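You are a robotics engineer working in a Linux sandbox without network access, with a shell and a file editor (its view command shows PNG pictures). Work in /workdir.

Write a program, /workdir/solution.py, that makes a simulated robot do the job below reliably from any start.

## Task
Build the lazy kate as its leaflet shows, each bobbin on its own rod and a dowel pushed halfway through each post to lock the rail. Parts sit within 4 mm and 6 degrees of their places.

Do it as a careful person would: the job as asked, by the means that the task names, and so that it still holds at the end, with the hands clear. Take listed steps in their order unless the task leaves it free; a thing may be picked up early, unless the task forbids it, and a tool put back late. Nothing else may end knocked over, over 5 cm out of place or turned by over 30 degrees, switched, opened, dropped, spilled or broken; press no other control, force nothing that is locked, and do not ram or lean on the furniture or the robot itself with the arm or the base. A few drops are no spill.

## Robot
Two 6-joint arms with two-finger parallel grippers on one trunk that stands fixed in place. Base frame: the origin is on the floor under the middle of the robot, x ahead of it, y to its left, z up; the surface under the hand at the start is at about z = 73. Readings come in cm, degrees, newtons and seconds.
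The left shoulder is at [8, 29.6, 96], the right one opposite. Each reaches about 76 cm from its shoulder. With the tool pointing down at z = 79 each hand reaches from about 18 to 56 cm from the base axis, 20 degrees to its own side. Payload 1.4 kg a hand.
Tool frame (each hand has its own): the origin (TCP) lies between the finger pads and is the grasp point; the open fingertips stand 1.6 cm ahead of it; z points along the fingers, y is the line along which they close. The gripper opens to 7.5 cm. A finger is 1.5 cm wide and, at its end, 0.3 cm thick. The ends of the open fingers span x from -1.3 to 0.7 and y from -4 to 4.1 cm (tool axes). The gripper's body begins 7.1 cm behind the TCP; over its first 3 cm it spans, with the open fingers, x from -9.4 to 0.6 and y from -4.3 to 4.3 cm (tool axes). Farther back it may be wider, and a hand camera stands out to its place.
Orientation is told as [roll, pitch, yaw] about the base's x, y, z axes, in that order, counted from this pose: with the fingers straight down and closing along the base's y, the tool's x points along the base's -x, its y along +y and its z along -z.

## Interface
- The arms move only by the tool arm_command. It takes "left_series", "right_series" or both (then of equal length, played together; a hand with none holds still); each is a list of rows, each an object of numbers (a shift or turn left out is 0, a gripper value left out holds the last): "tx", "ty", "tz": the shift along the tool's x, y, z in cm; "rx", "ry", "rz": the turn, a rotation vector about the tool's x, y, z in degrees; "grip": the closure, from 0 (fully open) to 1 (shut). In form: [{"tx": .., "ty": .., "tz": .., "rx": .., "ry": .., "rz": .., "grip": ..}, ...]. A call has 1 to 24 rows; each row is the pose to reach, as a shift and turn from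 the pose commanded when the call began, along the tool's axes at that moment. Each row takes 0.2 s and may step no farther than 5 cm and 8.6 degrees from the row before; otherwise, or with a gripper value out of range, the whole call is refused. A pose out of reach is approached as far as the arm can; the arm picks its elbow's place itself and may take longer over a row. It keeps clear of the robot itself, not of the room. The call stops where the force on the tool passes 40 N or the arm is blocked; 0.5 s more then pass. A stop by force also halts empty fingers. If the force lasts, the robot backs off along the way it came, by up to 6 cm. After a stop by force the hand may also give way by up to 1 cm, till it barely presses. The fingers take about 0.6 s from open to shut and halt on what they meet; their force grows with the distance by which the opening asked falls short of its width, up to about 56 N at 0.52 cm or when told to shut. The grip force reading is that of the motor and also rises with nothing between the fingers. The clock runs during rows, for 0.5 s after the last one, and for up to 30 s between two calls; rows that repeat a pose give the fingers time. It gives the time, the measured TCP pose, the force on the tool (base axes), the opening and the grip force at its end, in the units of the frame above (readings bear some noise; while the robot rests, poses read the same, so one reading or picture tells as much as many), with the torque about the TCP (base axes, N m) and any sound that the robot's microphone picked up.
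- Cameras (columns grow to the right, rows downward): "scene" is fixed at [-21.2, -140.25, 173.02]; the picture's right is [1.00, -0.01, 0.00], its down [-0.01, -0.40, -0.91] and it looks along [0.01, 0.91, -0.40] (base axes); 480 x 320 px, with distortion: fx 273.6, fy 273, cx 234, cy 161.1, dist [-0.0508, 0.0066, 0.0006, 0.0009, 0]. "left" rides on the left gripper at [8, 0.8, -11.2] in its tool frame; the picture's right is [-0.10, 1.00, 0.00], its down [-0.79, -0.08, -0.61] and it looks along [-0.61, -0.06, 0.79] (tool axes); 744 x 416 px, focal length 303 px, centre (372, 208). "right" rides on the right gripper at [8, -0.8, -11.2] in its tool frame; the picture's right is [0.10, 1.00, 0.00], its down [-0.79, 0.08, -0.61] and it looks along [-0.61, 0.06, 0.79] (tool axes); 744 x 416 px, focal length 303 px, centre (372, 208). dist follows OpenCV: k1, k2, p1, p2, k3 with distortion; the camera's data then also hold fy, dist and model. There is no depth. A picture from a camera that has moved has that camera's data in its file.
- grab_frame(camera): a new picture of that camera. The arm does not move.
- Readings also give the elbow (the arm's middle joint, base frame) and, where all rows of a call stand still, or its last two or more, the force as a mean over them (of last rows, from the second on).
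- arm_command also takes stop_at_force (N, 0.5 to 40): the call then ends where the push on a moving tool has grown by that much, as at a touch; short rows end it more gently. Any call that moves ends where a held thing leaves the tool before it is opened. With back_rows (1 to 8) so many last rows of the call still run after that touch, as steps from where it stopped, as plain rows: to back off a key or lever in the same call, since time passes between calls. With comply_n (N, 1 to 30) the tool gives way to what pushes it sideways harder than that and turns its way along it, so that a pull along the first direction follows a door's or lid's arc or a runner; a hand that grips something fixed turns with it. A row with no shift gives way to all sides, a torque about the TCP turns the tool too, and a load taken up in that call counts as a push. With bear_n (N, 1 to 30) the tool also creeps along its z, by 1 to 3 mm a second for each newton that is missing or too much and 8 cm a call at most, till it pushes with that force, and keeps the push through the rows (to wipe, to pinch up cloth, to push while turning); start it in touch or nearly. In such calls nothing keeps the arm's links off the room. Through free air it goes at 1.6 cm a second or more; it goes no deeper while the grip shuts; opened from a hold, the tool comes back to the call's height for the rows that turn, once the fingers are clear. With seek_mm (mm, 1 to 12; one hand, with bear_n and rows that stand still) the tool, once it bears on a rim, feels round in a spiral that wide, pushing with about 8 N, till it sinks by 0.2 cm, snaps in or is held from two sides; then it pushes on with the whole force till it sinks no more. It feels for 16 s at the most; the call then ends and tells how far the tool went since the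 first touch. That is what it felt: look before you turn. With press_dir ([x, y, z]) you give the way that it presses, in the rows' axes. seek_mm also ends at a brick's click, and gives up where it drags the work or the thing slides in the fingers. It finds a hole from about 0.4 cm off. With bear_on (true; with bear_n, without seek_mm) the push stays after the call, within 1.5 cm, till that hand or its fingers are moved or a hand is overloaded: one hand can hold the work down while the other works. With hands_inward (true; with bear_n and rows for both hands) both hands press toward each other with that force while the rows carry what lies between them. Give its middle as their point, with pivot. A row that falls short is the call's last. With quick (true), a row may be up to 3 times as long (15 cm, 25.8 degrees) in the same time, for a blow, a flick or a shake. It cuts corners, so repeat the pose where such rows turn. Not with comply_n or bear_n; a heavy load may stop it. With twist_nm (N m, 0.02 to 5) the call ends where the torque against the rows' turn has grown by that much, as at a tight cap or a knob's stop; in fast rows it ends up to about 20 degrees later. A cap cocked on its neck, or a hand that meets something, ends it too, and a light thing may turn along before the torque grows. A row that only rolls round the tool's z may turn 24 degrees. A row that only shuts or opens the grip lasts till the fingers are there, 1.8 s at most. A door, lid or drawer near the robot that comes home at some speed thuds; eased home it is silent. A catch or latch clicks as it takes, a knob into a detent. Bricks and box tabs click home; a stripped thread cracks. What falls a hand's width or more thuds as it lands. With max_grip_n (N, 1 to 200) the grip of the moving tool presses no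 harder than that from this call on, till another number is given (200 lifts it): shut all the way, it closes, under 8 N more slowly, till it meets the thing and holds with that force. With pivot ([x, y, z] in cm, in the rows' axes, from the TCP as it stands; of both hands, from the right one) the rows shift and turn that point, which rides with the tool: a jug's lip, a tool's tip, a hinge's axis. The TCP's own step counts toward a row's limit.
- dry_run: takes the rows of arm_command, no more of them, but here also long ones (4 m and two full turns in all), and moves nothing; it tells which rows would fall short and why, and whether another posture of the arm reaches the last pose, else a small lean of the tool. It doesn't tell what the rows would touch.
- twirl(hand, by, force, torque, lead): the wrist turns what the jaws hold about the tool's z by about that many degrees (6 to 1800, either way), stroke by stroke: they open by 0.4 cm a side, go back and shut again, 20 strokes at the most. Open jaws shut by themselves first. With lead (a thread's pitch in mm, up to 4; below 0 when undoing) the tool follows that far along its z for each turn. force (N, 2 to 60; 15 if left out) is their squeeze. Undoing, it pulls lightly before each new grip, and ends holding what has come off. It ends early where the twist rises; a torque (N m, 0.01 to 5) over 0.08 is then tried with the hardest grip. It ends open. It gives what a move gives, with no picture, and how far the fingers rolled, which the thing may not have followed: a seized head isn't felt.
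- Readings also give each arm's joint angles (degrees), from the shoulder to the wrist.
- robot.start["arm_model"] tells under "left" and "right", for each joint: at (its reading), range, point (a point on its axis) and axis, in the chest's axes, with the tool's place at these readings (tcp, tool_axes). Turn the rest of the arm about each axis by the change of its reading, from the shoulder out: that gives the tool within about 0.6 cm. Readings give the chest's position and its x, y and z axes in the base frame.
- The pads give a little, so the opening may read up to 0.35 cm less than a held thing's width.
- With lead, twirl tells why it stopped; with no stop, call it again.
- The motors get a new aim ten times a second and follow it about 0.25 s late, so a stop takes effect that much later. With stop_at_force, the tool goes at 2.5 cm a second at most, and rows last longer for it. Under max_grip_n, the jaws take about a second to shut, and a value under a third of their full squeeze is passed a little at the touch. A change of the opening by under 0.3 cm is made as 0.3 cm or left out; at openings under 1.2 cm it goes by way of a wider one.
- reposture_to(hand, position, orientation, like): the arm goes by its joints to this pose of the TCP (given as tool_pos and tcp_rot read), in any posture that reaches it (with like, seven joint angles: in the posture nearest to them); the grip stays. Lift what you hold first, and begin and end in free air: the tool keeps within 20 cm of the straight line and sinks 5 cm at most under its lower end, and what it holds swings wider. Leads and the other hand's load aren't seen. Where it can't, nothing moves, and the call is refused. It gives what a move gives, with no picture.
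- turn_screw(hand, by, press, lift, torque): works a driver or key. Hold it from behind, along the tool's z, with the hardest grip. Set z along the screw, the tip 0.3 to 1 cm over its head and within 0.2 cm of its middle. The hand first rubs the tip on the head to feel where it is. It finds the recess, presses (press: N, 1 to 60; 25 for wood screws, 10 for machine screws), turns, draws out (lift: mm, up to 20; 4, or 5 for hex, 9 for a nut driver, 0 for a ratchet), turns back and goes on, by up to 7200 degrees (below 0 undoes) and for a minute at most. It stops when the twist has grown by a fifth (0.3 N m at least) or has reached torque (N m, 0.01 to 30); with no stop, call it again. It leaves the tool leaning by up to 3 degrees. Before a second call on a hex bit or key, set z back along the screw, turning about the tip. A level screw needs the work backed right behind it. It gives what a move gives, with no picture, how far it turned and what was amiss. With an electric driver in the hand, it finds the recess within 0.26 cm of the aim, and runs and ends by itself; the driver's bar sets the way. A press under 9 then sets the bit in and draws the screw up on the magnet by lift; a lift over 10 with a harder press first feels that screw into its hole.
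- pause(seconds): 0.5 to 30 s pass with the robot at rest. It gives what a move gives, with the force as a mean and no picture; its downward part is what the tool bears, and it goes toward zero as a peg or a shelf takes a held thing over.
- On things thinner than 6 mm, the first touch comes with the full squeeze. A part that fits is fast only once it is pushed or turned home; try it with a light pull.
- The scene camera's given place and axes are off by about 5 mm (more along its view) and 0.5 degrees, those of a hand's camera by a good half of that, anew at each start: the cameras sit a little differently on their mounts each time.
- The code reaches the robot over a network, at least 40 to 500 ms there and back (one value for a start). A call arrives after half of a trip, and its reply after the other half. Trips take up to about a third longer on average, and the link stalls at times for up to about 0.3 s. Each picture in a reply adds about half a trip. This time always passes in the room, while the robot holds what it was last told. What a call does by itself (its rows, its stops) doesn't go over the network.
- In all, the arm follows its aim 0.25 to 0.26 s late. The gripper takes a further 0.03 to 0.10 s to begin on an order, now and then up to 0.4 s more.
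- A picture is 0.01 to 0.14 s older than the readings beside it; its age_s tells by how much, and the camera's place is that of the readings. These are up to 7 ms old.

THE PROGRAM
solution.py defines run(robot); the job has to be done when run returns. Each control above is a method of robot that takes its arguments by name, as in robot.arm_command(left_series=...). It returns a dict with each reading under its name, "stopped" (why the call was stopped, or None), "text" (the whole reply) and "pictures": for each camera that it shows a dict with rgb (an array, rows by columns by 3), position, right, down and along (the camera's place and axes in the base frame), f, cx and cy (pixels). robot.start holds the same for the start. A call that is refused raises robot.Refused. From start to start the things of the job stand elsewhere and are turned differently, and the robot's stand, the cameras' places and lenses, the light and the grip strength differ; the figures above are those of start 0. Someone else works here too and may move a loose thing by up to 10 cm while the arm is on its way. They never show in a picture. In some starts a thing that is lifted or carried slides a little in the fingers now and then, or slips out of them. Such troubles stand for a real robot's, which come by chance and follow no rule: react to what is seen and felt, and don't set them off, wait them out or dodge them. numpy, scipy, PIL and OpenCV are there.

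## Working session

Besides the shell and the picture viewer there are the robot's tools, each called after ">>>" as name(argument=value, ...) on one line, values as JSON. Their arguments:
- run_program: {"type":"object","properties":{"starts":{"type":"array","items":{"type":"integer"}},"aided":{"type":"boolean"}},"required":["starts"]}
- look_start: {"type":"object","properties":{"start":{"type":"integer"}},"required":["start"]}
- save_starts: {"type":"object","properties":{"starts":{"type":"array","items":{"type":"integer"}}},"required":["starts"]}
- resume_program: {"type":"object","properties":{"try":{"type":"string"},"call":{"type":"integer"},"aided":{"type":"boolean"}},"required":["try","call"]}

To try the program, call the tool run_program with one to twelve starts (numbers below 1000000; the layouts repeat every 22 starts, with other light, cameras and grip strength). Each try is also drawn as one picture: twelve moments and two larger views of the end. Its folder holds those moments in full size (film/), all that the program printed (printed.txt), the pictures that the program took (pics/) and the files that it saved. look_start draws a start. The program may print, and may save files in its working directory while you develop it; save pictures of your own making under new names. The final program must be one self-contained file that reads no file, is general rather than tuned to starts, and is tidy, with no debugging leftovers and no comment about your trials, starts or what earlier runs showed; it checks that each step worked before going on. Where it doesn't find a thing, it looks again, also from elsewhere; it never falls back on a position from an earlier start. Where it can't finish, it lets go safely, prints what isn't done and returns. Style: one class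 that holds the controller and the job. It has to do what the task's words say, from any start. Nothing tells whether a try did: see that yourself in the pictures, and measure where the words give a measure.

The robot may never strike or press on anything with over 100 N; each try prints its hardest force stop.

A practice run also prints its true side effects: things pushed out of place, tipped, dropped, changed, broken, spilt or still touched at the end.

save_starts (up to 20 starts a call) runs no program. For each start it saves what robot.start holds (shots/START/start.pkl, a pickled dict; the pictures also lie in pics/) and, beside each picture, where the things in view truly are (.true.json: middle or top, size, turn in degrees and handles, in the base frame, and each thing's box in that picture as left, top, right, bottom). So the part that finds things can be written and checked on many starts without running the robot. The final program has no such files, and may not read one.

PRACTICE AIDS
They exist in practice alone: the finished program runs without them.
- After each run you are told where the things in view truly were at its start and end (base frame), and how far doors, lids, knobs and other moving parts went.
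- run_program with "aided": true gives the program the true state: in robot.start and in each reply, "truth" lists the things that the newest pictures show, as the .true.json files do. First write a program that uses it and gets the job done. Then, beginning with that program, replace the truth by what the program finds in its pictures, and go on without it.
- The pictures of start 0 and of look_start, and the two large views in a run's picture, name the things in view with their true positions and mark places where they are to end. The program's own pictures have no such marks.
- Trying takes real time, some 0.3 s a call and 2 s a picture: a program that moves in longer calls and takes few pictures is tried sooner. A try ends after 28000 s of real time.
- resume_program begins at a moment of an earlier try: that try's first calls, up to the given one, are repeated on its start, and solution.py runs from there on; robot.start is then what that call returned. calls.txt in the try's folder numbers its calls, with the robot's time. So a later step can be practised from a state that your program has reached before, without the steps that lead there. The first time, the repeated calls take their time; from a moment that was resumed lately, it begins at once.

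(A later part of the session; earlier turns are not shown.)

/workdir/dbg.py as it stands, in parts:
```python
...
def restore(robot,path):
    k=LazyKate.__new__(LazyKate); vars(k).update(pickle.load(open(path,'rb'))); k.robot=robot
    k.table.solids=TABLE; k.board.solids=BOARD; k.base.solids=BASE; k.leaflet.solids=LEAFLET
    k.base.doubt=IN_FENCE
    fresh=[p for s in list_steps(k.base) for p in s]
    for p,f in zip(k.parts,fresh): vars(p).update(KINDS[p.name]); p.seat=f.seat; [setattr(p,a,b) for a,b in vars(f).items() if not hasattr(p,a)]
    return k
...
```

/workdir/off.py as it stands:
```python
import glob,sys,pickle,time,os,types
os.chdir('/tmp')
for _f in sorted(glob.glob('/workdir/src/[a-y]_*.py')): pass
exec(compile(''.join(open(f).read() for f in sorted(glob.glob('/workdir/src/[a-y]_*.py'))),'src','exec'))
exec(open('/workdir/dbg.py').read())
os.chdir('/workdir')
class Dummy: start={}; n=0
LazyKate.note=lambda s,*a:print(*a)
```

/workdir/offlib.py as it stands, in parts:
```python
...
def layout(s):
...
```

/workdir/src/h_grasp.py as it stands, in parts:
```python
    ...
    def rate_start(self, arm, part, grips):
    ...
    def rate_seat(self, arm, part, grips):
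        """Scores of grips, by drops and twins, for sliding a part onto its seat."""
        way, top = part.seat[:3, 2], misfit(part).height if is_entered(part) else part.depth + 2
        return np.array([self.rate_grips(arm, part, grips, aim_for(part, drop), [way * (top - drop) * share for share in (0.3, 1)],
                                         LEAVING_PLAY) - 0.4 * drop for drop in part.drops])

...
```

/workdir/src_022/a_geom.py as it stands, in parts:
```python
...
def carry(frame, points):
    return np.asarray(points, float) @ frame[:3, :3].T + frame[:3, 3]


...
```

```bash
cd /workdir && cat lg; cat offlib.py; cat dbg.py; cat t13.py
```

```text
#!/bin/bash
grep -E "STEP|SURVEY|PLAN|CONFIRM|TROUBLE|SLID|GRIP F|ERR|OFF|miss|Traceback|Error|STOP${2:+|$2}" /workdir/runs/$1*/notes.txt | cut -c1-${W:-210}
exec(open('/workdir/off.py').read())
import json
def layout(s):
    st=pickle.load(open(f'/workdir/shots/{s}/start.pkl','rb'))
    r=Dummy(); r.start=st
    k=LazyKate(r)
    T=json.load(open(f'/workdir/shots/{s}/pics/000_scene.true.json'))['things']
    for c in ('left','right'): T+=json.load(open(f'/workdir/shots/{s}/pics/000_{c}.true.json'))['things']
    g=[t for t in T if 'dowel' in t['name']]; K=np.array((g[0]['centre'][0]+12.5,max(t['centre'][1] for t in g)+24,73.9))
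    for a in k.arms: a.foot=pose(-K); locate(a)
    k.unknown=[]; k.K=K
    for p in k.parts:
        if not p.loose: continue
        key={'rail':'top rail','peg':'tension peg'}.get(p.name,p.name.split()[0]+' plying')
        t=next((t for t in T if key in t['name']),None)
        if t is None: print('no truth',p.name); p.found=True; continue
        c=np.array(t['centre'])-K
        if p.name=='rail': R=turn((0,0,t['yaw']+90))
        elif t['tilt']: R=turn((0,0,t['yaw']+90))@turn((0,90,0))
        else: R=np.eye(3)
        p.frame=p.rest=pose(c,R)@pose(-p.middle); p.found=True; p.spread=LYING
    return k
def put(arm,tool):
    arm.read_joints=joints_for(arm,tool); arm.read=reading_for(arm,joints_for(arm,tool)); arm.read_joints=backward(arm.linkage,arm.read); locate(arm)
def tdesc(tool):
    z=tool[:3,2]; return 'tilt %.0f head %.0f'%(np.degrees(np.arccos(-z[2])),np.degrees(np.arctan2(z[1],z[0])))
import zlib
def run_views(run):
    d=glob.glob(f'/workdir/runs/{run}*')[0]
    S=pickle.load(open(d+'/states.pkl','rb')); P=sorted((f for f in glob.glob(d+'/pics/*.png') if not os.path.basename(f).startswith('000_')),key=lambda f:int(os.path.basename(f).split('_')[0]))
    return d,S,P
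def get_view(S,P,n):
    s=next(s for s in S if s['n']==n); f=P[s['pic']-1]
    j=json.load(open(f[:-4]+'.json')); j['rgb']=cv2.imread(f)[:,:,::-1]; v=make_view(j); v.name=f'{n}.png'; v.file=f
    v.frame=s['frame']; v.hidden=np.unpackbits(np.frombuffer(zlib.decompress(s['hidden']),np.uint8))[:v.hidden.size].reshape(v.hidden.shape)>0
    return v,s
def set_state(k,s):
    for p,(f,fo) in zip(k.parts,s['parts']): p.frame=f; p.found=fo
    k.base.frame=s['base']
def load_ck(d):
    return restore(Dummy(),sorted(glob.glob(d+'/ck_*.pkl'),key=lambda f:int(f.split('_')[-1][:-4]))[-1])
_d=open('/workdir/dev.py').read(); exec(_d[_d.index('def draw('):])
import pickle, time, traceback, os, zlib
np.set_printoptions(precision=2, suppress=True, linewidth=250, legacy='1.25')
class Rec:
    def __init__(s, robot): s.r=robot; s.start=robot.start; s.Refused=robot.Refused; s.n=0; s.truth=robot.start.get('truth'); s.pics=0; s.states=[]; s.t=0
    def __getattr__(s, name):
        f=getattr(s.r,name)
        def g(**kw):
            rep=f(**kw); s.n+=1; s.t=rep.get('time',s.t)
            if name=='grab_frame': s.pics+=1
            if rep.get('truth'): s.truth=rep['truth']
            return rep
        return g
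OUT=open('notes.txt','w')
def _fmt(a):
    if isinstance(a,dict): return ' '.join(f'{k}={v:.2f}' for k,v in a.items())
    return a
def _note(self,*a): print(f'[{self.robot.n}]',*map(_fmt,a),file=OUT,flush=True)
def _trace(self,arm,rows,options,r):
    s=arm.side
    extra=[l for l in r['text'].split('\n') if l.strip() and not any(l.startswith(k) for k in ('time','left_','right_','chest','truth','  ','left joints','right joints'))]
    self.note(f"t={r['time']} {s} n={len(rows)} {({a:b for a,b in options.items() if a!='press_dir'} or '')} tool={arm.tool[:3,3]} F={r[s+'_wrist_force']} gap={arm.gap}",*(['STOP',r['stopped']] if r['stopped'] else []), ' | '.join(extra)[:400])
def _truth(self,part):
    T=self.robot.truth
    if not T: return ''
    T=T['things'] if isinstance(T,dict) else T
    c=inverse(self.left.foot)[:3,3]; K=np.array([41.5 if c[0]<44 else 46.5,round((c[1]-3)/5)*5+3,73.9])
    key={'base':'kate base','rod':'steel','post':'post','rail':'top rail','peg':'tension peg'}.get(part.name,part.name.split()[0]+(' plying' if 'bobbin' in part.name else ''))
    m=carry(part.frame,part.middle); L=[(np.array(t['centre'])-K,t['tilt']) for t in T if key in t['name'] and not (part.name=='rail' and 0)]
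    if not L: return 'est %s'%m
    p,tl=min(L,key=lambda e:np.linalg.norm(e[0]-m)); return f'est {m} true {p} tilt {tl}'
def _save(self,part):
    r=self.robot; self.robot=None; name=f'ck_{r.n}.pkl'
    pickle.dump(dict(vars(self)),open(name,'wb')); self.robot=r; return f'{name} t={r.t} cpu={time.process_time():.0f}'
_look=LazyKate.look
def _look2(self,arm):
    v=_look(self,arm); r=self.robot
    if hasattr(r,'states'): r.states.append(dict(n=r.n,pic=r.pics,side=arm.side,frame=v.frame,hidden=zlib.compress(np.packbits(v.hidden).tobytes()),parts=[(p.frame,p.found) for p in self.parts],base=self.base.frame,tool=arm.tool,gap=arm.gap))
    return v
LazyKate.note=_note; LazyKate.trace=_trace; LazyKate.truth=_truth; LazyKate.save=_save; LazyKate.look=_look2
def restore(robot,path):
    k=LazyKate.__new__(LazyKate); vars(k).update(pickle.load(open(path,'rb'))); k.robot=robot
    k.table.solids=TABLE; k.board.solids=BOARD; k.base.solids=BASE; k.leaflet.solids=LEAFLET
    k.base.doubt=IN_FENCE
    fresh=[p for s in list_steps(k.base) for p in s]
    for p,f in zip(k.parts,fresh): vars(p).update(KINDS[p.name]); p.seat=f.seat; [setattr(p,a,b) for a,b in vars(f).items() if not hasattr(p,a)]
    return k
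def main(robot): LazyKate(robot).build()
def run(robot):
    rec=Rec(robot); t0=time.time(); c0=time.process_time()
    try: main(rec)
    except Exception: traceback.print_exc(file=OUT); print(traceback.format_exc()[-900:])
    pickle.dump(rec.states,open('states.pkl','wb'))
    print('calls',rec.n,'real',round(time.time()-t0),'cpu',round(time.process_time()-c0))
exec(open('/workdir/offlib.py').read())
def state_at(run,ck,n):
    d,S,P=run_views(run); k=restore(Dummy(),f'{d}/ck_{ck}.pkl')
    for arm in k.arms:
        s=[s for s in S if s['n']<=n and s['side']==arm.side][-1]; put(arm,s['tool']); arm.gap=s['gap']
    set_state(k,[s for s in S if s['n']<=n][-1]); return k
if __name__=='__main__':
    k=state_at('022_start2',274,284); a=k.left
    print(a.tool[:3,3],tdesc(a.tool),a.joints,k.room_for(a,a.joints[None],a.gap),lowest(own_balls(a)))
    home=a.foot @ pose((28, 34, 102), tool_axes(15, -10)); g=joints_for(a,home); print(g,k.room_for(a,g[None],a.gap))
    for i in range(4):
        t0=time.process_time(); r=k.find_route(a,g); print(None if r is None else np.round(r), time.process_time()-t0)
    k=state_at('022_start10',697,707); a=k.right; p=k.parts[15]; a.part=p; a.hold=inverse(a.tool)@p.frame; a.width=1.8
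    put(k.left,k.left.foot @ pose((28, 34, 102), tool_axes(15, -10)))
    pl=k.plan_direct(p); goal=aim_for(p,p.depth+2.5)@pl.twin@inverse(a.hold); g=joints_for(a,goal)
    print(a.joints,g,tdesc(goal),k.room_for(a,np.array([a.joints,g]),a.gap,load=load_balls(a)))
    for i in range(4):
        t0=time.process_time(); r=k.find_route(a,g); print(None if r is None else np.round(r), time.process_time()-t0)
```

```bash
cd /workdir && cat src/a_geom.py src/b_model.py src/d_arm.py src/e_errors.py
```

```text
"""Builds the lazy kate with two soft arms, guided by their hand cameras.

Lengths are in cm and angles in degrees. Poses are 4 x 4 matrices. The kit's frame has its origin on the mat
under the middle of the base, with x towards the leaflet, y to the left and z up.
"""
from types import SimpleNamespace

import cv2
import numpy as np
from scipy.sparse.csgraph import dijkstra
from scipy.spatial.transform import Rotation

X, Y, Z = np.eye(3)


# ---------------------------------------------------------------- poses

def turn(vector):
    """Rotation matrix of a rotation vector in degrees."""
    return cv2.Rodrigues(np.radians(np.asarray(vector, float)))[0]


def turn_of(matrix):
    """Rotation vector, in degrees, of a rotation matrix or of a pose."""
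    return Rotation.from_matrix(matrix[:3, :3]).as_rotvec(degrees=True)


def pose(place=(0, 0, 0), axes=None):
    result = np.eye(4)
    result[:3, 3] = place
    if axes is not None:
        result[:3, :3] = axes
    return result


def inverse(frame):
    return pose(-frame[:3, :3].T @ frame[:3, 3], frame[:3, :3].T)


def carry(frame, points):
    return np.asarray(points, float) @ frame[:3, :3].T + frame[:3, 3]


def shifted(frame, shift):
    return pose(frame[:3, 3] + shift, frame[:3, :3])


def twisted(frame, twist, centre):
    """The frame after a shift (twist[:3]) and a turn (twist[3:]) about a point."""
    axes = turn(twist[3:])
    return pose(centre + twist[:3] - axes @ centre, axes) @ frame


def twist_between(start, end, centre):
    """The twist about a point that brings one frame to another."""
    motion = end @ inverse(start)
    return np.r_[carry(motion, centre) - centre, turn_of(motion)]


def unit(vectors):
    return vectors / np.maximum(np.linalg.norm(vectors, axis=-1, keepdims=True), 1e-9)


def cross(a, b):
    return a[..., [1, 2, 0]] * b[..., [2, 0, 1]] - a[..., [2, 0, 1]] * b[..., [1, 2, 0]]


def angle_between(a, b):
    return float(np.degrees(np.arccos(np.clip(unit(a) @ unit(b), -1, 1))))


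# ---------------------------------------------------------------- the kit's shapes

COLOURS = {
    'mat': (116, 135, 152), 'table': (160, 108, 72), 'pine': (225, 172, 100), 'walnut': (100, 60, 38),
    'leather': (115, 68, 50), 'cherry': (195, 115, 70), 'steel': (130, 112, 96), 'maple': (220, 195, 140),
    'red': (140, 38, 36), 'yellow': (180, 150, 28), 'blue': (36, 52, 112), 'black': (50, 50, 51),
    'ring': (150, 125, 70), 'paper': (235, 228, 210), 'hole': (60, 42, 26), 'room': (200, 188, 175),
}


def block(colour, centre, size, bevel=0.0, axes=None, edges=True):
    return SimpleNamespace(kind='block', colour=colour, frame=pose(centre, axes), half=np.array(size) / 2,
                           bevel=bevel, edges=edges)


def cylinder(colour, centre, diameter, length, bevel=0.0, axes=None, edges=True):
    solid = block(colour, centre, (diameter, diameter, length), bevel, axes, edges)
    solid.kind = 'cylinder'
    return solid


def hole(centre, size, axes=None):
    """The mouth of a hole in a face: round for one size, else rectangular."""
    half = np.r_[np.broadcast_to(size, 2), 0] / 2
    return SimpleNamespace(kind='slot' if np.ndim(size) else 'bore', colour='hole', frame=pose(centre, axes),
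                           half=half, bevel=0.0, edges=True)


def body(name, solids, frame=None):
    return SimpleNamespace(name=name, solids=solids, frame=np.eye(4) if frame is None else frame)


def without(things, unwanted):
    return [thing for thing in things if not any(thing is other for other in unwanted)]


FLIP = turn((180, 0, 0))
BASE_TOP = 2.4
ROW_X = 1.2
POST_Y = 12.8
ROD_Y = 7.0
CROSS_HOLE = 14.7
GUIDE_HOLE = (-3.7, -3.5)
PEG_HOLE = (-3.5, 10.0)
POST_STANDS = [(0, 26), (0, 35)]
ROD_STANDS = [(10, 24), (10, 30.5), (10, 37)]
WASHER_STANDS = [(-10, 23), (-10, 30.5), (-10, 38)]
DOWEL_STANDS = [(-12.5, -24), (-12.5, -30)]
GUIDE_STAND = (10, -37)
PEG_STAND = (-11, -37)
RAIL_STAND = (-14, 0)

BASE = [block('pine', (0, 0, 1.2), (11.2, 31, 2.4)),
        *[hole((ROW_X, y, BASE_TOP), (1.42, 1.82)) for y in (-POST_Y, POST_Y)],
        *[hole((ROW_X, y, BASE_TOP), 0.78) for y in (-ROD_Y, 0, ROD_Y)],
        hole((*GUIDE_HOLE, BASE_TOP), (0.83, 1.23)), hole((*PEG_HOLE, BASE_TOP), 1.03)]
BOARD = [block('mat', (9, 0, -0.45), (58, 86, 0.9)),
         block('pine', (-6.05, 0, 0.3), (0.7, 18.6, 0.6)),
         *[block('pine', (0, y, 0.3), (6.7, 0.75, 0.6)) for y in (-15.97, 15.97)],
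         *[block('pine', (x, y, 1.0), (2.9, 3.3, 2.0)) for x, y in POST_STANDS],
         *[block('pine', (x, y, 1.5), (2.3, 2.3, 3.0)) for x, y in ROD_STANDS],
         block('pine', (*GUIDE_STAND, 0.85), (2.3, 2.7, 1.7)),
         block('pine', (*PEG_STAND, 0.85), (2.5, 2.5, 1.7)), hole((*PEG_STAND, 1.7), 1.1),
         *[block('pine', (x + dx, y, 0.72), (0.8, 1.9, 1.44), edges=False) for x, y in DOWEL_STANDS for dx in (-2, 2)],
         *[block('pine', (x, y, 0.4), (2.2, 2.2, 0.8), edges=False) for x, y in WASHER_STANDS],
         *[block('pine', (RAIL_STAND[0], y, 0.4), (3.6, 0.8, 0.8), edges=False) for y in (-10, 10)]]
POST = [block('walnut', (0, 0, 0.9), (1.4, 1.8, 1.8)), block('walnut', (0, 0, 7.4), (2.38, 2.78, 11.2), 0.15),
        block('walnut', (0, 0, 14.6), (1.4, 1.8, 3.2), 0.05),
        *[hole((0.7 * side, 0, CROSS_HOLE), 0.78, turn((0, 90 * side, 0))) for side in (-1, 1)]]
ROD = [cylinder('steel', (0, 0, 7.5), 0.78, 15, 0.2)]
WASHER = [cylinder('leather', (0, 0, 0.25), 4.18, 0.5), hole((0, 0, 0.5), 0.95), hole((0, 0, 0), 0.95, FLIP)]
DOWEL = [cylinder('cherry', (0, 0, 3.2), 0.7, 6.4, 0.1)]
RAIL = [block('pine', (0, 0, 0.6), (3, 30, 1.2)),
        *[hole((0, y, z), size, axes) for z, axes in ((1.2, None), (0, FLIP)) for y, size in
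          ((-POST_Y, (1.49, 1.88)), (-ROD_Y, 1.06), (0, 1.06), (ROD_Y, 1.06), (POST_Y, (1.49, 1.88)))]]
GUIDE = [block('maple', (0, 0, 0.75), (0.8, 1.2, 1.5)), block('maple', (0, 0, 4.05), (1.38, 1.8, 5.1), 0.15),
         cylinder('ring', (0, 0, 7.55), 1.8, 0.25, axes=turn((0, 90, 0)), edges=False)]
PEG = [cylinder('black', (0, 0, 0.8), 0.97, 1.6, 0.1), cylinder('black', (0, 0, 2.15), 1.38, 1.3, 0.1),
       cylinder('black', (0, 0, 3.7), 2.18, 2.0, 0.3)]


def bobbin_shape(colour):
    return [cylinder('maple', (0, 0, 0.25), 5.58, 0.5), cylinder(colour, (0, 0, 5), 4.82, 9, 0.5),
            cylinder('maple', (0, 0, 9.75), 5.58, 0.5), hole((0, 0, 10), 0.85), hole((0, 0, 0), 0.85, FLIP)]


TABLE = [block('table', (18.5, 0, -2.4), (79, 126, 3), edges=False), block('room', (0, 75, 30), (120, 20, 80), edges=False)]
LEAFLET = [block('paper', (28.1, 0, 13.25), (0.6, 42, 32.6), axes=turn((0, 35.6, 0)), edges=False)]
TRUNK = [block('black', (1, 0, 70), (26, 92, 40)), block('black', (-2, 0, 120), (10, 10, 70))]
KIT_GUESS = (44, 3, 73.9)
LOOSE_HEIGHT = 11.0


# ---------------------------------------------------------------- the arms

TOOL_DOWN = np.diag([-1.0, 1.0, -1.0])
FULL_GAP = 7.5
TAKING_PLAY, LEAVING_PLAY = 1.8, 0.8
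JOINT_LEVERS = np.array([0.8, 0.8, 0.6, 0.35, 0.3, 0.2])

# A finger's outline from its own camera, as (x, y beyond the pad, z) in the tool frame.
FINGER_BACK = np.array([(0.6, 0.31, 1.55), (0.6, 0.455, 0.8), (0.6, 0.6, -0.11), (0.6, 0.745, -0.9),
                        (0.6, 0.985, -1.65), (0.6, 1.265, -2.3), (0.6, 1.5, -2.95), (0.6, 1.745, -3.45)])
FINGER_PAD = np.array([(0.5, 0.05, 1.6), (-0.45, 0.05, 1.6), (-0.9, 0.055, 1.16), (-1.27, 0.06, 0.77),
                       (-1.6, 0.05, 0.33), (-1.96, 0.065, -0.04), (-2.33, 0.08, -0.4)])
FINGER_ROOT = np.array([(0.6, 2.7, -5.2), (0.6, 2.9, -7), (-9.4, 2.9, -7), (-9.4, 0, -6), (-5, 0, -3.4), (0.6, 0, -7)])
# Balls (x, y, z, radius) that cover one finger and the rest of the hand.
FINGER_BALLS = np.array([(x, radius, z, radius) for z, radius, xs in [
    (1.38, 0.22, (0.4, 0.0, -0.4)), (0.6, 0.27, (0.35, -0.4, -1.1)), (-0.5, 0.38, (0.25, -0.9, -2.0)),
    (-1.9, 0.58, (0.05, -1.5, -3.0)), (-3.5, 0.9, (-0.25, -2.3, -4.3)), (-5.6, 1.35, (-0.7, -3.2, -5.7, -8.1))]
    for x in xs])
HAND_BALLS = np.array([(x, y, -8.2, 1.6) for x in (-0.9, -3.3, -5.7, -8.0) for y in (-3.4, -1.1, 1.1, 3.4)]
                      + [(-4.4, 0, -11.5, 3.2), (-4.4, 0, -14.5, 3.2), (-4.4, 0, -17.5, 3.5), (-8.0, 0, -11, 1.8),
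                         (0.5, 0, -12.7, 1.0), (3, 0, -12.6, 1.1), (5.5, 0, -12.4, 1.3), (8.6, 0, -12.1, 2.6)])


def tool_axes(tilt, heading, roll=0.0):
    """Axes of a tool that leans forward from pointing down, towards a heading, rolled about its own z."""
    return turn((0, 0, heading)) @ turn((0, -tilt, 0)) @ TOOL_DOWN @ turn((0, 0, roll))


def spin(axis, angles):
    """Rotation matrices about one of the three axes."""
    cosine, sine = np.cos(np.radians(angles)), np.sin(np.radians(angles))
    result = np.zeros(np.shape(angles) + (3, 3))
    first, second = (axis + 1) % 3, (axis + 2) % 3
    result[..., axis, axis] = 1
    result[..., first, first] = result[..., second, second] = cosine
    result[..., second, first], result[..., first, second] = sine, -sine
    return result


def make_linkage(model, chest):
    """The arm's links in its reference posture: upper arm up, forearm ahead, tool down. Joints count from there."""
    joints, reference = [0, 1, 3, 4, 5, 6], np.array([0, 0, 90, 90, 90, 0])
    points = np.vstack([np.array(model['point'])[joints], model['tcp']]) + chest
    axes = unit(np.array(model['axis'], float)[joints])
    for k, change in enumerate(reference - np.array(model['at'])[joints]):
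        motion = twisted(np.eye(4), np.r_[0, 0, 0, axes[k] * change], points[k])
        points[k:], axes[k:] = carry(motion, points[k:]), axes[k:] @ motion[:3, :3].T
    points[4, :2] = points[5, :2]
    limits = (np.array(model['range'])[joints] - reference[:, None]) * np.sign(axes.sum(1))[:, None]
    return SimpleNamespace(foot=points[0], links=np.diff(points[[0, 1, 2, 3, 4, 6]], axis=0), limits=np.sort(limits))


def forward(linkage, joints):
    """Tool poses for joint angles (any number by 6), with a point on each joint's axis and the axes."""
    joints = np.asarray(joints, float)
    frames = [spin(2, joints[..., 0])]
    for k, axis in enumerate((1, 1, 1, 0, 2)):
        frames.append(frames[-1] @ spin(axis, joints[..., k + 1]))
    points = [np.broadcast_to(linkage.foot, joints.shape[:-1] + (3,))]
    for k, link in zip((0, 1, 2, 3, 5), linkage.links):
        points.append(points[-1] + frames[k] @ link)
    tool = np.zeros(joints.shape[:-1] + (4, 4))
    tool[..., :3, :3], tool[..., :3, 3], tool[..., 3, 3] = frames[5] @ TOOL_DOWN, points[5], 1
    axes = [frame[..., axis] for frame, axis in zip(frames, (2, 1, 1, 1, 0, 2))]
    return tool, np.stack(points[:5] + points[4:5], -2), np.stack(axes, -2)


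def backward(linkage, tools):
    """Joint angles, elbow up, for tool poses. Out of reach, the arm comes out stretched."""
    axes = tools[..., :3, :3] @ TOOL_DOWN
    wrist = tools[..., :3, 3] - axes @ linkage.links[4] - linkage.foot
    swing = np.degrees(np.arctan2(wrist[..., 1], wrist[..., 0]))
    local = spin(2, -swing) @ axes
    pitch = np.arctan2(local[..., 0, 2], local[..., 2, 2])
    side = -np.arcsin(np.clip(local[..., 1, 2], -1, 1))
    roll = np.arctan2(local[..., 1, 0], local[..., 1, 1])
    offset, upper, fore, drop = linkage.links[:4, 2] + 1j * linkage.links[:4, 0]
    span = wrist[..., 2] + 1j * np.hypot(wrist[..., 0], wrist[..., 1]) - offset - drop * np.exp(1j * pitch)
    bend = np.arccos(np.clip((abs(span) ** 2 - abs(upper) ** 2 - abs(fore) ** 2) / (2 * abs(upper * fore)), -1, 1))
    elbow = bend - np.angle(fore / upper)
    shoulder = np.angle(span / (upper + fore * np.exp(1j * elbow)))
    rest = np.degrees(np.stack([shoulder, elbow, pitch - shoulder - elbow, side, roll], -1))
    return np.concatenate([swing[..., None], rest], -1)


def joint_room(linkage, joints):
    """Degrees left before the nearest joint limit or a nearly stretched elbow."""
    stretched = -np.degrees(np.arctan2(linkage.links[2, 0], linkage.links[2, 2]))
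    room = np.minimum(joints - linkage.limits[:, 0], linkage.limits[:, 1] - joints)
    room[..., 2] = np.minimum(room[..., 2], joints[..., 2] - stretched - 16)
    room[..., 4] -= 10
    return room.min(-1)


def sag_torques(points, axes):
    """Roughly the torque that the arm's own weight puts on each joint, in N m."""
    centres = np.array([(points[1] + points[2]) / 2, (points[2] + points[3]) / 2, points[4], points[4] - 6 * axes[5]])
    weights = np.array([15, 10, 4.5, 9]) * (np.array([1, 2, 3, 5]) >= np.arange(6)[:, None])
    moments = (cross(centres - points[:, None], -Z) * weights[..., None]).sum(1) / 100
    return (moments * axes).sum(1)


def hand_balls(gap):
    """Balls that cover a hand, for one gap between its fingers or for each of many."""
    finger = FINGER_BALLS + np.asarray(gap)[..., None, None] * (0, 0.5, 0, 0)
    rest = np.broadcast_to(HAND_BALLS, finger.shape[:-2] + HAND_BALLS.shape)
    return np.concatenate([finger, finger * (1, -1, 1, 1), rest], -2)


def shape_balls(solids):
    """Balls that roughly fill a shape."""
    balls = []
    for solid in solids:
        if solid.colour == 'hole':
            continue
        radius = min(solid.half.min(), 1.2)
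        counts = np.ceil((solid.half - radius) / max(radius, 0.5) - 0.05).astype(int) + 1
        spans = [np.linspace(radius - half, half - radius, count) for half, count in zip(solid.half, counts)]
        grid = np.stack(np.meshgrid(*spans), -1).reshape(-1, 3)
        if solid.kind == 'cylinder':
            rim = np.abs(grid[:, :2]).max(1) > solid.half[0] - radius - 1e-6
            grid = grid[rim]
            grid[:, :2] = unit(grid[:, :2]) * (solid.half[0] - radius)
        balls.append(np.column_stack([carry(solid.frame, grid), np.full(len(grid), radius)]))
    return np.vstack(balls)


def place_balls(frames, balls):
    """Balls carried by each of some poses."""
    centres = balls[..., :3] @ np.swapaxes(frames[..., :3, :3], -1, -2) + frames[..., None, :3, 3]
    return np.concatenate([centres, np.broadcast_to(balls[..., 3:], centres.shape[:-1] + (1,))], -1)


def link_balls(points):
    """Balls along the upper arm, the forearm and the wrist, from the joints' points."""
    steps = [(1, 0.5, 4.5), (1, 0.75, 4.5), (1, 1.0, 5.5), (2, 0.2, 5.0), (2, 0.4, 4.0), (2, 0.6, 4.0), (2, 0.8, 4.0),
             (2, 1.0, 4.8), (3, 0.6, 5.0), (3, 1.0, 5.8)]
    centres = np.stack([points[..., k, :] * (1 - share) + points[..., k + 1, :] * share for k, share, _ in steps], -2)
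    radii = np.broadcast_to(np.array(steps)[:, 2:], centres.shape[:-1] + (1,))
    return np.concatenate([centres, radii], -1)


def clearance(balls, bodies, horizon=6.0):
    """For each set of balls, its least distance from some bodies, up to a horizon."""
    flat = balls.reshape(-1, 4)
    least = np.full(len(flat), horizon)
    low, high = (flat[:, :3] - flat[:, 3:] - horizon).T.copy(), (flat[:, :3] + flat[:, 3:] + horizon).T.copy()
    for thing in bodies:
        for solid in thing.solids:
            if solid.colour == 'hole':
                continue
            frame = thing.frame @ solid.frame
            extent = np.abs(frame[:3, :3]) @ solid.half
            near = np.flatnonzero(low[2] < frame[2, 3] + extent[2])
            for axis in (1, 0):
                near = near[(low[axis, near] < frame[axis, 3] + extent[axis])
                            & (high[axis, near] > frame[axis, 3] - extent[axis])]
            if not len(near):
                continue
            local = np.abs((flat[near, :3] - frame[:3, 3]) @ frame[:3, :3])
            if solid.kind == 'cylinder':
                local[:, 0] = local[:, 1] = np.hypot(local[:, 0], local[:, 1])
            beyond = (local - solid.half)[:, int(solid.kind == 'cylinder'):]
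            distance = np.linalg.norm(np.maximum(beyond, 0), axis=1) + np.minimum(beyond.max(1), 0)
            least[near] = np.minimum(least[near], distance - flat[near, 3])
    return least.reshape(balls.shape[:-1]).min(-1)


def ball_clearance(balls, others):
    """For each set of balls, its least distance from one other set."""
    squares = (balls[..., :3] ** 2).sum(-1)[..., None] + (others[:, :3] ** 2).sum(-1) - 2 * balls[..., :3] @ others[:, :3].T
    return (np.sqrt(np.maximum(squares, 0)) - balls[..., 3:] - others[:, 3]).min((-1, -2))


def lowest(balls):
    return (balls[..., 2] - balls[..., 3]).min(-1)


def cheapest_path(nodes, risks, risk, known):
    """The cheapest path through some postures from the first to the second, or None, and its greatest risk.

    The risks along a step are only worked out once it lies on a promising path, and are kept in known.
    Steps that pass near a place where another one was blocked become less promising.
    """
    places = nodes * JOINT_LEVERS
    lengths = np.linalg.norm(places[:, None] - places, axis=-1) + 1e-6
    hopes, costs = lengths + 5 + np.maximum(risks[:, None], risks), np.full(lengths.shape, np.nan)

    def search(graph):
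        totals, before = dijkstra(graph, indices=1, return_predecessors=True)
        path = [0]
        while np.isfinite(totals[0]) and path[-1] != 1:
            path.append(before[path[-1]])
        return path if len(path) > 1 else None

    def check(a, b):
        if (a, b) not in known:
            known[a, b] = risk(np.linspace(nodes[a], nodes[b], int(lengths[a, b] / 1.2) + 4))
        costs[a, b] = costs[b, a] = lengths[a, b] + 5 + known[a, b].max()
        blocked = np.linspace(places[a], places[b], len(known[a, b]))[known[a, b] > 40]
        if len(blocked):
            squares = ((places - blocked[len(blocked) // 2]) ** 2).sum(1)
            along = (squares[:, None] - squares + lengths ** 2) / (2 * lengths)
            nearest = np.clip(along, 0, lengths)
            hopes[:] += 30 * np.exp(-(squares[:, None] - nearest * (2 * along - nearest)) / 25)

    for step in list(known):
        check(*step)
    for _ in range(80):
        path = search(np.where(np.isnan(costs), hopes, costs)) or []
        open_steps = [step for step in zip(path, path[1:]) if np.isnan(costs[step])]
        if not open_steps:
            break
        for step in open_steps:
            check(*step)
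    path = search(np.where(np.isnan(costs), np.inf, costs))
    return path, (costs - lengths - 5)[path[:-1], path[1:]].max() if path else np.inf


def stirring(count, radius, way):
    """Shifts that circle round a way, out to a radius and back to the middle."""
    steps = np.arange(count)
    radii = radius * np.minimum(np.minimum(0.4 + 1.2 * steps / count, 1), (count - 1 - steps) / 3)
    first = unit(cross(way, Y if abs(way[1]) < 0.7 else X))
    angles = np.radians(45 * steps)[:, None]
    return radii[:, None] * (np.cos(angles) * first + np.sin(angles) * cross(way, first))


def hide_balls(view, balls):
    """Marks what some balls cover in a view as hidden."""
    mask = view.hidden.astype(np.uint8)
    for (pixel, depth), radius in zip(zip(*project(view, balls[:, :3])), balls[:, 3]):
        if depth > radius and np.abs(pixel).max() < 2000:
            cv2.circle(mask, tuple(pixel.astype(int)), int((radius + 0.3) * view.focal / depth), 1, -1)
    view.hidden = mask > 0


def hide_fingers(view, tool, gap):
    """Marks what a hand's own fingers cover in its view as hidden."""
    mask = np.zeros(view.hidden.shape, np.uint8)
    pieces = [np.array([(x, y, z) for x in (-9.4, 0.7) for y in (-6.5, 6.5) for z in (-6.1, -9)])]
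    for sign in (-1, 1):
        for corners in (np.vstack([FINGER_BACK[:4], FINGER_PAD]), np.vstack([FINGER_BACK[3:], FINGER_PAD[-1:], FINGER_ROOT])):
            pieces.append((corners + (0, gap / 2, 0)) * (1, sign, 1))
    for corners in pieces:
        cv2.fillConvexPoly(mask, cv2.convexHull(project(view, carry(tool, corners))[0].round().astype(np.int32)), 1)
    view.hidden = cv2.dilate(mask, np.ones((7, 7), np.uint8)) > 0


def finger_edges(view, gap):
    """The fingers' edges, for a view whose pose is given in the tool frame."""
    points, normals = [], []
    for sign in (-1, 1):
        for line, outward in ((FINGER_BACK, 1), (FINGER_PAD, -1)):
            line = (line + (0, gap / 2, 0)) * (1, sign, 1)
            for start, end in zip(line[:-1], line[1:]):
                across = unit(np.subtract(*project(view, np.array([end, start]))[0]))[::-1] * (1, -1)
                points += [start + (end - start) * share for share in (0.15, 0.38, 0.62, 0.85)]
                normals += [across * np.sign(across[0] * sign * outward)] * 4
        tip = np.array([(0.6, sign * (gap / 2 + y), 1.6) for y in (0.12, 0.15, 0.18, 0.21, 0.24)])
        points, normals = points + list(tip), normals + [np.array([0.0, -1.0])] * len(tip)
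    count = len(points)
    return SimpleNamespace(points=np.array(points), normal=np.array(normals), kind=np.zeros(count, int),
                           contrast=np.tile([-1.0, 0, 0], (count, 1)), strength=np.full(count, 0.4))


def fit_mount(views, gaps, nominal):
    """Where a camera truly sits in its tool's frame, from the fingers in its pictures. None if they don't show."""
    views = [SimpleNamespace(**{**vars(view), 'frame': nominal, 'hidden': np.zeros_like(view.hidden)}) for view in views]
    best = (0.45, None)
    for depth in (-0.7, 0.0, 0.7):
        mount = nominal @ pose((0, 0, depth))
        views[0].frame = mount
        shift = best_shift(views[0], finger_edges(views[0], gaps[0]), 30)
        mount = mount @ pose(np.r_[-shift * (14.5 - depth) / views[0].focal, 0])
        for width in (8, 5, 3, 2, 2):
            for view in views:
                view.frame = mount
            sightings = [(view, finger_edges(view, gap)) for view, gap in zip(views, gaps)]
            twist, _, agree = fit_twist(sightings, mount[:3, 3], -twist_between(nominal, mount, mount[:3, 3]),
                                        spread_of(0.5, 0.15), width)
            mount = inverse(twisted(np.eye(4), twist, mount[:3, 3])) @ mount
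        best = max(best, (share_found(sightings, agree)[0], mount), key=lambda pair: pair[0])
    return best[1]


# ---------------------------------------------------------------- where an arm truly is

# An arm's errors, six numbers each: its foot's pose, joint offsets, flex, backlash, passing joint errors,
# the tool's pose on the wrist, and the pose of the held part in the fingers.
FOOT, JOINT_TERMS, PASSING, BEND, HOLD = slice(0, 6), slice(6, 30), slice(24, 30), slice(30, 36), slice(36, 42)
ERROR_SPREAD = np.array([[3, 3, 2, 1.2, 1.2, 3], [2.5] * 6, [0.01, 0.15, 0.2, 0.5, 0.5, 0.3], [0.1] * 6,
                         [0.08, 0.08, 0.1, 0.15, 0.15, 0.15], [0.25, 0.25, 0.25, 0.4, 0.4, 0.4], [0.01] * 6]).ravel()
USUAL_TERMS = np.array([[0] * 6, [0, 0.12, 0.15, 0.6, 0.6, 0], [-0.1] * 6, [0] * 6], float)
PICTURE_NOISE = spread_of(0.02, 0.05)


def read_pose(reply, side):
    axes = Rotation.from_euler('xyz', reply[side + '_tcp_rot'], degrees=True).as_matrix()
    return pose(reply[side + '_tool_pos'], axes @ TOOL_DOWN)


def make_arm(start, side):
    linkage = make_linkage(start['arm_model'][side], np.array(start['chest position']))
    read = read_pose(start, side)
    camera = inverse(read) @ make_view(start['pictures'][side]).frame
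    arm = SimpleNamespace(side=side, linkage=linkage, read=read, read_joints=backward(linkage, read),
                          read_camera=camera, camera=camera, gap=start[side + '_finger_gap'], sense=np.zeros(6),
                          foot=np.eye(4), terms=USUAL_TERMS.copy(), bend=np.eye(4), hold=np.eye(4), part=None,
                          width=0.0, spread=np.diag(ERROR_SPREAD ** 2))
    locate(arm)
    return arm


def error_factors(arm, joints):
    """What each of the joint terms is multiplied by in a posture."""
    return np.array([np.ones(6), sag_torques(*forward(arm.linkage, joints)[1:]), arm.sense, np.ones(6)])


def locate(arm):
    """Works out the true joints and tool pose from the readings, and carries the held part along."""
    arm.joints = arm.read_joints + (arm.terms * error_factors(arm, arm.read_joints)).sum(0)
    arm.tool = tool_at(arm, arm.joints)
    if arm.part:
        arm.part.frame = arm.tool @ arm.hold


def tool_at(arm, joints):
    return arm.foot @ forward(arm.linkage, joints)[0] @ arm.bend


def joints_for(arm, tools):
    return backward(arm.linkage, inverse(arm.foot) @ tools @ inverse(arm.bend))


def reading_for(arm, joints):
    """The pose that the tool would read in a true posture."""
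    guess = joints - arm.joints + arm.read_joints
    return forward(arm.linkage, joints - (arm.terms * error_factors(arm, guess)).sum(0))[0]


def follow(arm, read):
    """Takes in a new reading. The farther the arm went, the less is left of its passing errors."""
    joints = backward(arm.linkage, read)
    step = joints - arm.read_joints
    arm.read, arm.read_joints, arm.sense = read, joints, np.clip(arm.sense + step / 0.2, -1, 1)
    keep = np.ones(len(ERROR_SPREAD))
    keep[PASSING] = np.exp(-np.abs(step).sum() / 60 - np.minimum(np.abs(step), 1) / 8)
    arm.terms[3] *= keep[PASSING]
    arm.spread = arm.spread * np.outer(keep, keep) + np.diag((1 - keep ** 2) * ERROR_SPREAD ** 2)
    locate(arm)


def error_slopes(arm, centre, of_arm=1.0, of_hold=0.0):
    """The twist about a point that each error gives the tool (of_arm) and a part within the fingers (of_hold)."""
    def screws(points, axes):
        return np.hstack([np.radians(cross(axes, centre - points)), axes]).T

    def free(frame):
        return np.hstack([np.vstack([frame[:3, :3], np.zeros((3, 3))]), screws(frame[:3, 3], frame[:3, :3].T)])

    points, axes = forward(arm.linkage, arm.joints)[1:]
    joints = screws(carry(arm.foot, points), axes @ arm.foot[:3, :3].T)
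    own = np.hstack([free(np.eye(4)), *[joints * factor for factor in error_factors(arm, arm.read_joints)],
                     free(arm.tool)])
    return np.hstack([of_arm * own, of_hold * free(arm.tool)])


def absorb(arm, slopes, twist, prior, posterior, trust=0.15):
    """Kalman update of an arm's errors by a fit that went from a prior to a posterior spread and found a twist."""
    seen = trust * (np.linalg.inv(posterior) - np.linalg.inv(prior))
    soften = np.linalg.inv(np.eye(6) + seen @ PICTURE_NOISE)
    seen, pull = soften @ seen, trust * soften @ np.linalg.solve(posterior, twist)
    gain = arm.spread @ slopes.T @ np.linalg.inv(np.eye(6) + seen @ slopes @ arm.spread @ slopes.T)
    step = gain @ pull
    spread = arm.spread - gain @ seen @ slopes @ arm.spread
    arm.spread = (spread + spread.T) / 2
    arm.terms += step[JOINT_TERMS].reshape(4, 6)
    arm.foot = twisted(arm.foot, step[FOOT], np.zeros(3))
    arm.bend = arm.bend @ twisted(np.eye(4), step[BEND], np.zeros(3))
    arm.hold = twisted(arm.hold, step[HOLD], np.zeros(3))
    locate(arm)


def hold_spread(shift, angle):
    """How a part may move between the pads, which nearly fix it in three ways of the six."""
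    return spread_of((shift, 0.04, shift), (1.0, angle, 1.0))


def set_hold(arm, frame, shift, angle):
    """Takes the held part to lie at a pose, give or take a shift and an angle."""
    arm.hold, arm.part.frame = inverse(arm.tool) @ frame, frame
    arm.spread[HOLD], arm.spread[:, HOLD] = 0, 0
    arm.spread[HOLD, HOLD] = hold_spread(shift, angle)


def grips_width(arm, width):
    """Whether the fingers' gap fits a thing of that width."""
    return width - 0.5 < arm.gap < width + 0.35


def load_balls(arm):
    """Balls that fill the held part, in the tool's frame. None for an empty hand."""
    return place_balls(arm.hold, shape_balls(arm.part.solids)) if arm.part else None


def arm_balls(arm, joints, gap, load=None):
    """Balls that cover an arm, and a load, in each of some true postures."""
    tools, points, _ = forward(arm.linkage, joints)
    tools = arm.foot @ tools @ arm.bend
    groups = [place_balls(tools, hand_balls(gap)), link_balls(carry(arm.foot, points))]
    return np.concatenate(groups if load is None else groups + [place_balls(tools, load)], -2)


def own_balls(arm):
    return arm_balls(arm, arm.joints, arm.gap, load_balls(arm))
```

```bash
cd /workdir && for s in 9 11 17; do echo == $s; grep -nE "STEP|PLAN|TROUBLE|detect" runs/023_start$s/notes.txt | awk '/STEP yellow/{f=1} f' | cut -c1-200 | head -24; done
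```

```text
== 9
709:[302] STEP yellow bobbin ck_302.pkl t=563.1 cpu=42
719:[306] TROUBLE no hand can get at the yellow bobbin
724:[308] TROUBLE no hand can get at the yellow bobbin
729:[310] TROUBLE no hand can get at the yellow bobbin
734:[312] TROUBLE no hand can get at the yellow bobbin
739:[314] TROUBLE no hand can get at the yellow bobbin
744:[316] TROUBLE no hand can get at the yellow bobbin
749:[318] TROUBLE no hand can get at the yellow bobbin
754:[320] TROUBLE no hand can get at the yellow bobbin
759:[322] TROUBLE no hand can get at the yellow bobbin
764:[324] TROUBLE no hand can get at the yellow bobbin
769:[326] TROUBLE no hand can get at the yellow bobbin
774:[328] TROUBLE no hand can get at the yellow bobbin
779:[330] TROUBLE no hand can get at the yellow bobbin
784:[332] TROUBLE no hand can get at the yellow bobbin
== 11
665:[287] STEP yellow bobbin ck_287.pkl t=441.2 cpu=39
675:[291] TROUBLE no hand can get at the yellow bobbin
680:[293] TROUBLE no hand can get at the yellow bobbin
685:[295] TROUBLE no hand can get at the yellow bobbin
690:[297] TROUBLE no hand can get at the yellow bobbin
695:[299] TROUBLE no hand can get at the yellow bobbin
700:[301] TROUBLE no hand can get at the yellow bobbin
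705:[303] TROUBLE no hand can get at the yellow bobbin
710:[305] TROUBLE no hand can get at the yellow bobbin
715:[307] TROUBLE no hand can get at the yellow bobbin
720:[309] TROUBLE no hand can get at the yellow bobbin
725:[311] TROUBLE no hand can get at the yellow bobbin
730:[313] TROUBLE no hand can get at the yellow bobbin
735:[315] TROUBLE no hand can get at the yellow bobbin
740:[317] TROUBLE no hand can get at the yellow bobbin
== 17
625:[270] STEP yellow bobbin ck_270.pkl t=396.7 cpu=39
636:[275] TROUBLE no hand can get at the yellow bobbin
641:[277] TROUBLE no hand can get at the yellow bobbin
646:[279] TROUBLE no hand can get at the yellow bobbin
651:[281] TROUBLE no hand can get at the yellow bobbin
656:[283] TROUBLE no hand can get at the yellow bobbin
661:[285] TROUBLE no hand can get at the yellow bobbin
666:[287] TROUBLE no hand can get at the yellow bobbin
671:[289] TROUBLE no hand can get at the yellow bobbin
676:[291] TROUBLE no hand can get at the yellow bobbin
681:[293] TROUBLE no hand can get at the yellow bobbin
686:[295] TROUBLE no hand can get at the yellow bobbin
691:[297] TROUBLE no hand can get at the yellow bobbin
696:[299] TROUBLE no hand can get at the yellow bobbin
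701:[301] TROUBLE no hand can get at the yellow bobbin
```

```bash
cd /workdir && cat > t17.py <<'E'
__name__='x'
exec(open('/workdir/t13.py').read())
for run,ck in (('023_start9',302),('023_start11',287),('023_start17',270)):
    d=f'/workdir/runs/{run}'
    k=restore(Dummy(),f'{d}/ck_{ck}.pkl')
    s=int(run.split('start')[1]); L=layout(s)
    print(run)
    for p,q in zip(k.parts,L.parts):
        if q.loose: print('  ',p.name,carry(p.frame,p.middle),p.frame[:3,2],'true',carry(q.frame,q.middle))
    p=k.parts[8]
    for arm in k.arms:
        st=k.rate_start(arm,p,p.grips); se=k.rate_seat(arm,p,p.grips)
        print(arm.side,'start',st.max(1)); print('   seat',se.max((0,2)))
E
python t17.py
```

```text
023_start9
   yellow bobbin [  1.69 -34.12   4.96] [-0.  0.  1.] true [ 19.5 -26.2   5. ]
   blue bobbin [  1.71 -34.15   4.95] [-0.  0.  1.] true [-17.4 -37.3   5. ]
   red bobbin [  1.62 -34.07   5.03] [ 0. -0.  1.] true [  1.7 -34.1   5. ]
   rail [-14.76   3.41   1.2 ] [-0.01 -0.02  1.  ] true [-14.9   3.4   1.4]
   peg [-9.42 -6.23  2.43] [0. 0. 1.] true [-9.4 -6.2  2.3]
left start [-inf -inf -inf -inf -inf -inf -inf -inf -inf -inf -inf -inf -inf -inf -inf -inf -inf -inf]
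   seat [4.89 4.98 4.79 4.67 4.67 4.45 2.71 4.75 4.98 4.9  4.85 4.84 4.31 2.6  -inf -inf 1.86 -inf]
right start [-inf -inf -inf -inf -inf -inf -inf -inf -inf -inf -inf -inf -inf -inf -inf -inf -inf -inf]
   seat [4.11 5.01 4.78 4.44 4.39 4.3  2.8  3.98 5.01 4.78 4.53 4.47 4.39 2.45 -inf -inf 2.82 2.97]
023_start11
   yellow bobbin [  6.41 -30.34   5.14] [-0.01 -0.    1.  ] true [11.  -2.5  5. ]
   blue bobbin [ 18.72 -32.6    5.02] [-0.01 -0.01  1.  ] true [ 18.7 -32.6   5. ]
   red bobbin [  6.67 -30.26   4.94] [-0.01 -0.01  1.  ] true [  6.6 -30.3   5. ]
   rail [ -5.19 -19.27   0.6 ] [ 0.   -0.01  1.  ] true [ -5.2 -19.3   0.6]
   peg [ -9.33 -11.98   2.39] [-0.01  0.    1.  ] true [ -9.3 -12.    2.3]
left start [-inf -inf -inf -inf -inf -inf -inf -inf -inf -inf -inf -inf -inf -inf -inf -inf -inf -inf]
   seat [4.52 5.02 4.86 4.81 4.76 4.69 2.93 4.47 5.01 4.96 4.8  4.76 4.54 2.89 -inf -inf 1.21 -inf]
right start [-inf -inf -inf -inf -inf -inf -inf -inf -inf -inf -inf -inf -inf -inf -inf -inf -inf -inf]
   seat [-inf -inf 4.51 4.43 4.36 4.31 4.05 -inf -inf 4.57 4.53 4.45 4.43 4.03 -inf -inf -inf -inf]
023_start17
   yellow bobbin [  3.2  -34.01   4.98] [-0.01  0.    1.  ] true [ 11.4 -22.8   5. ]
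   blue bobbin [ 19.75 -32.12   5.04] [-0.01 -0.01  1.  ] true [ 19.8 -32.1   5. ]
   red bobbin [  3.14 -33.95   5.05] [-0. -0.  1.] true [  3.2 -34.    5. ]
   rail [-13.92  -3.8    1.16] [-0.01  0.04  1.  ] true [-13.9  -3.8   1.2]
   peg [ -8.41 -58.8    0.03] [ 0.2   0.98 -0.01] true [ -8.5 -58.5   0.2]
left start [-inf -inf -inf -inf -inf -inf -inf -inf -inf -inf -inf -inf -inf -inf -inf -inf -inf -inf]
   seat [5.04 5.04 5.01 4.88 4.67 4.3  2.25 5.04 5.04 5.04 5.04 4.64 4.24 2.23 -inf -inf 2.25 2.09]
right start [-inf -inf -inf -inf -inf -inf -inf -inf -inf -inf -inf -inf -inf -inf -inf -inf -inf -inf]
   seat [-inf 4.95 4.8  4.43 4.35 4.27 3.59 -inf 4.95 4.83 4.51 4.41 4.33 3.37 -inf -inf 1.77 3.17]
```

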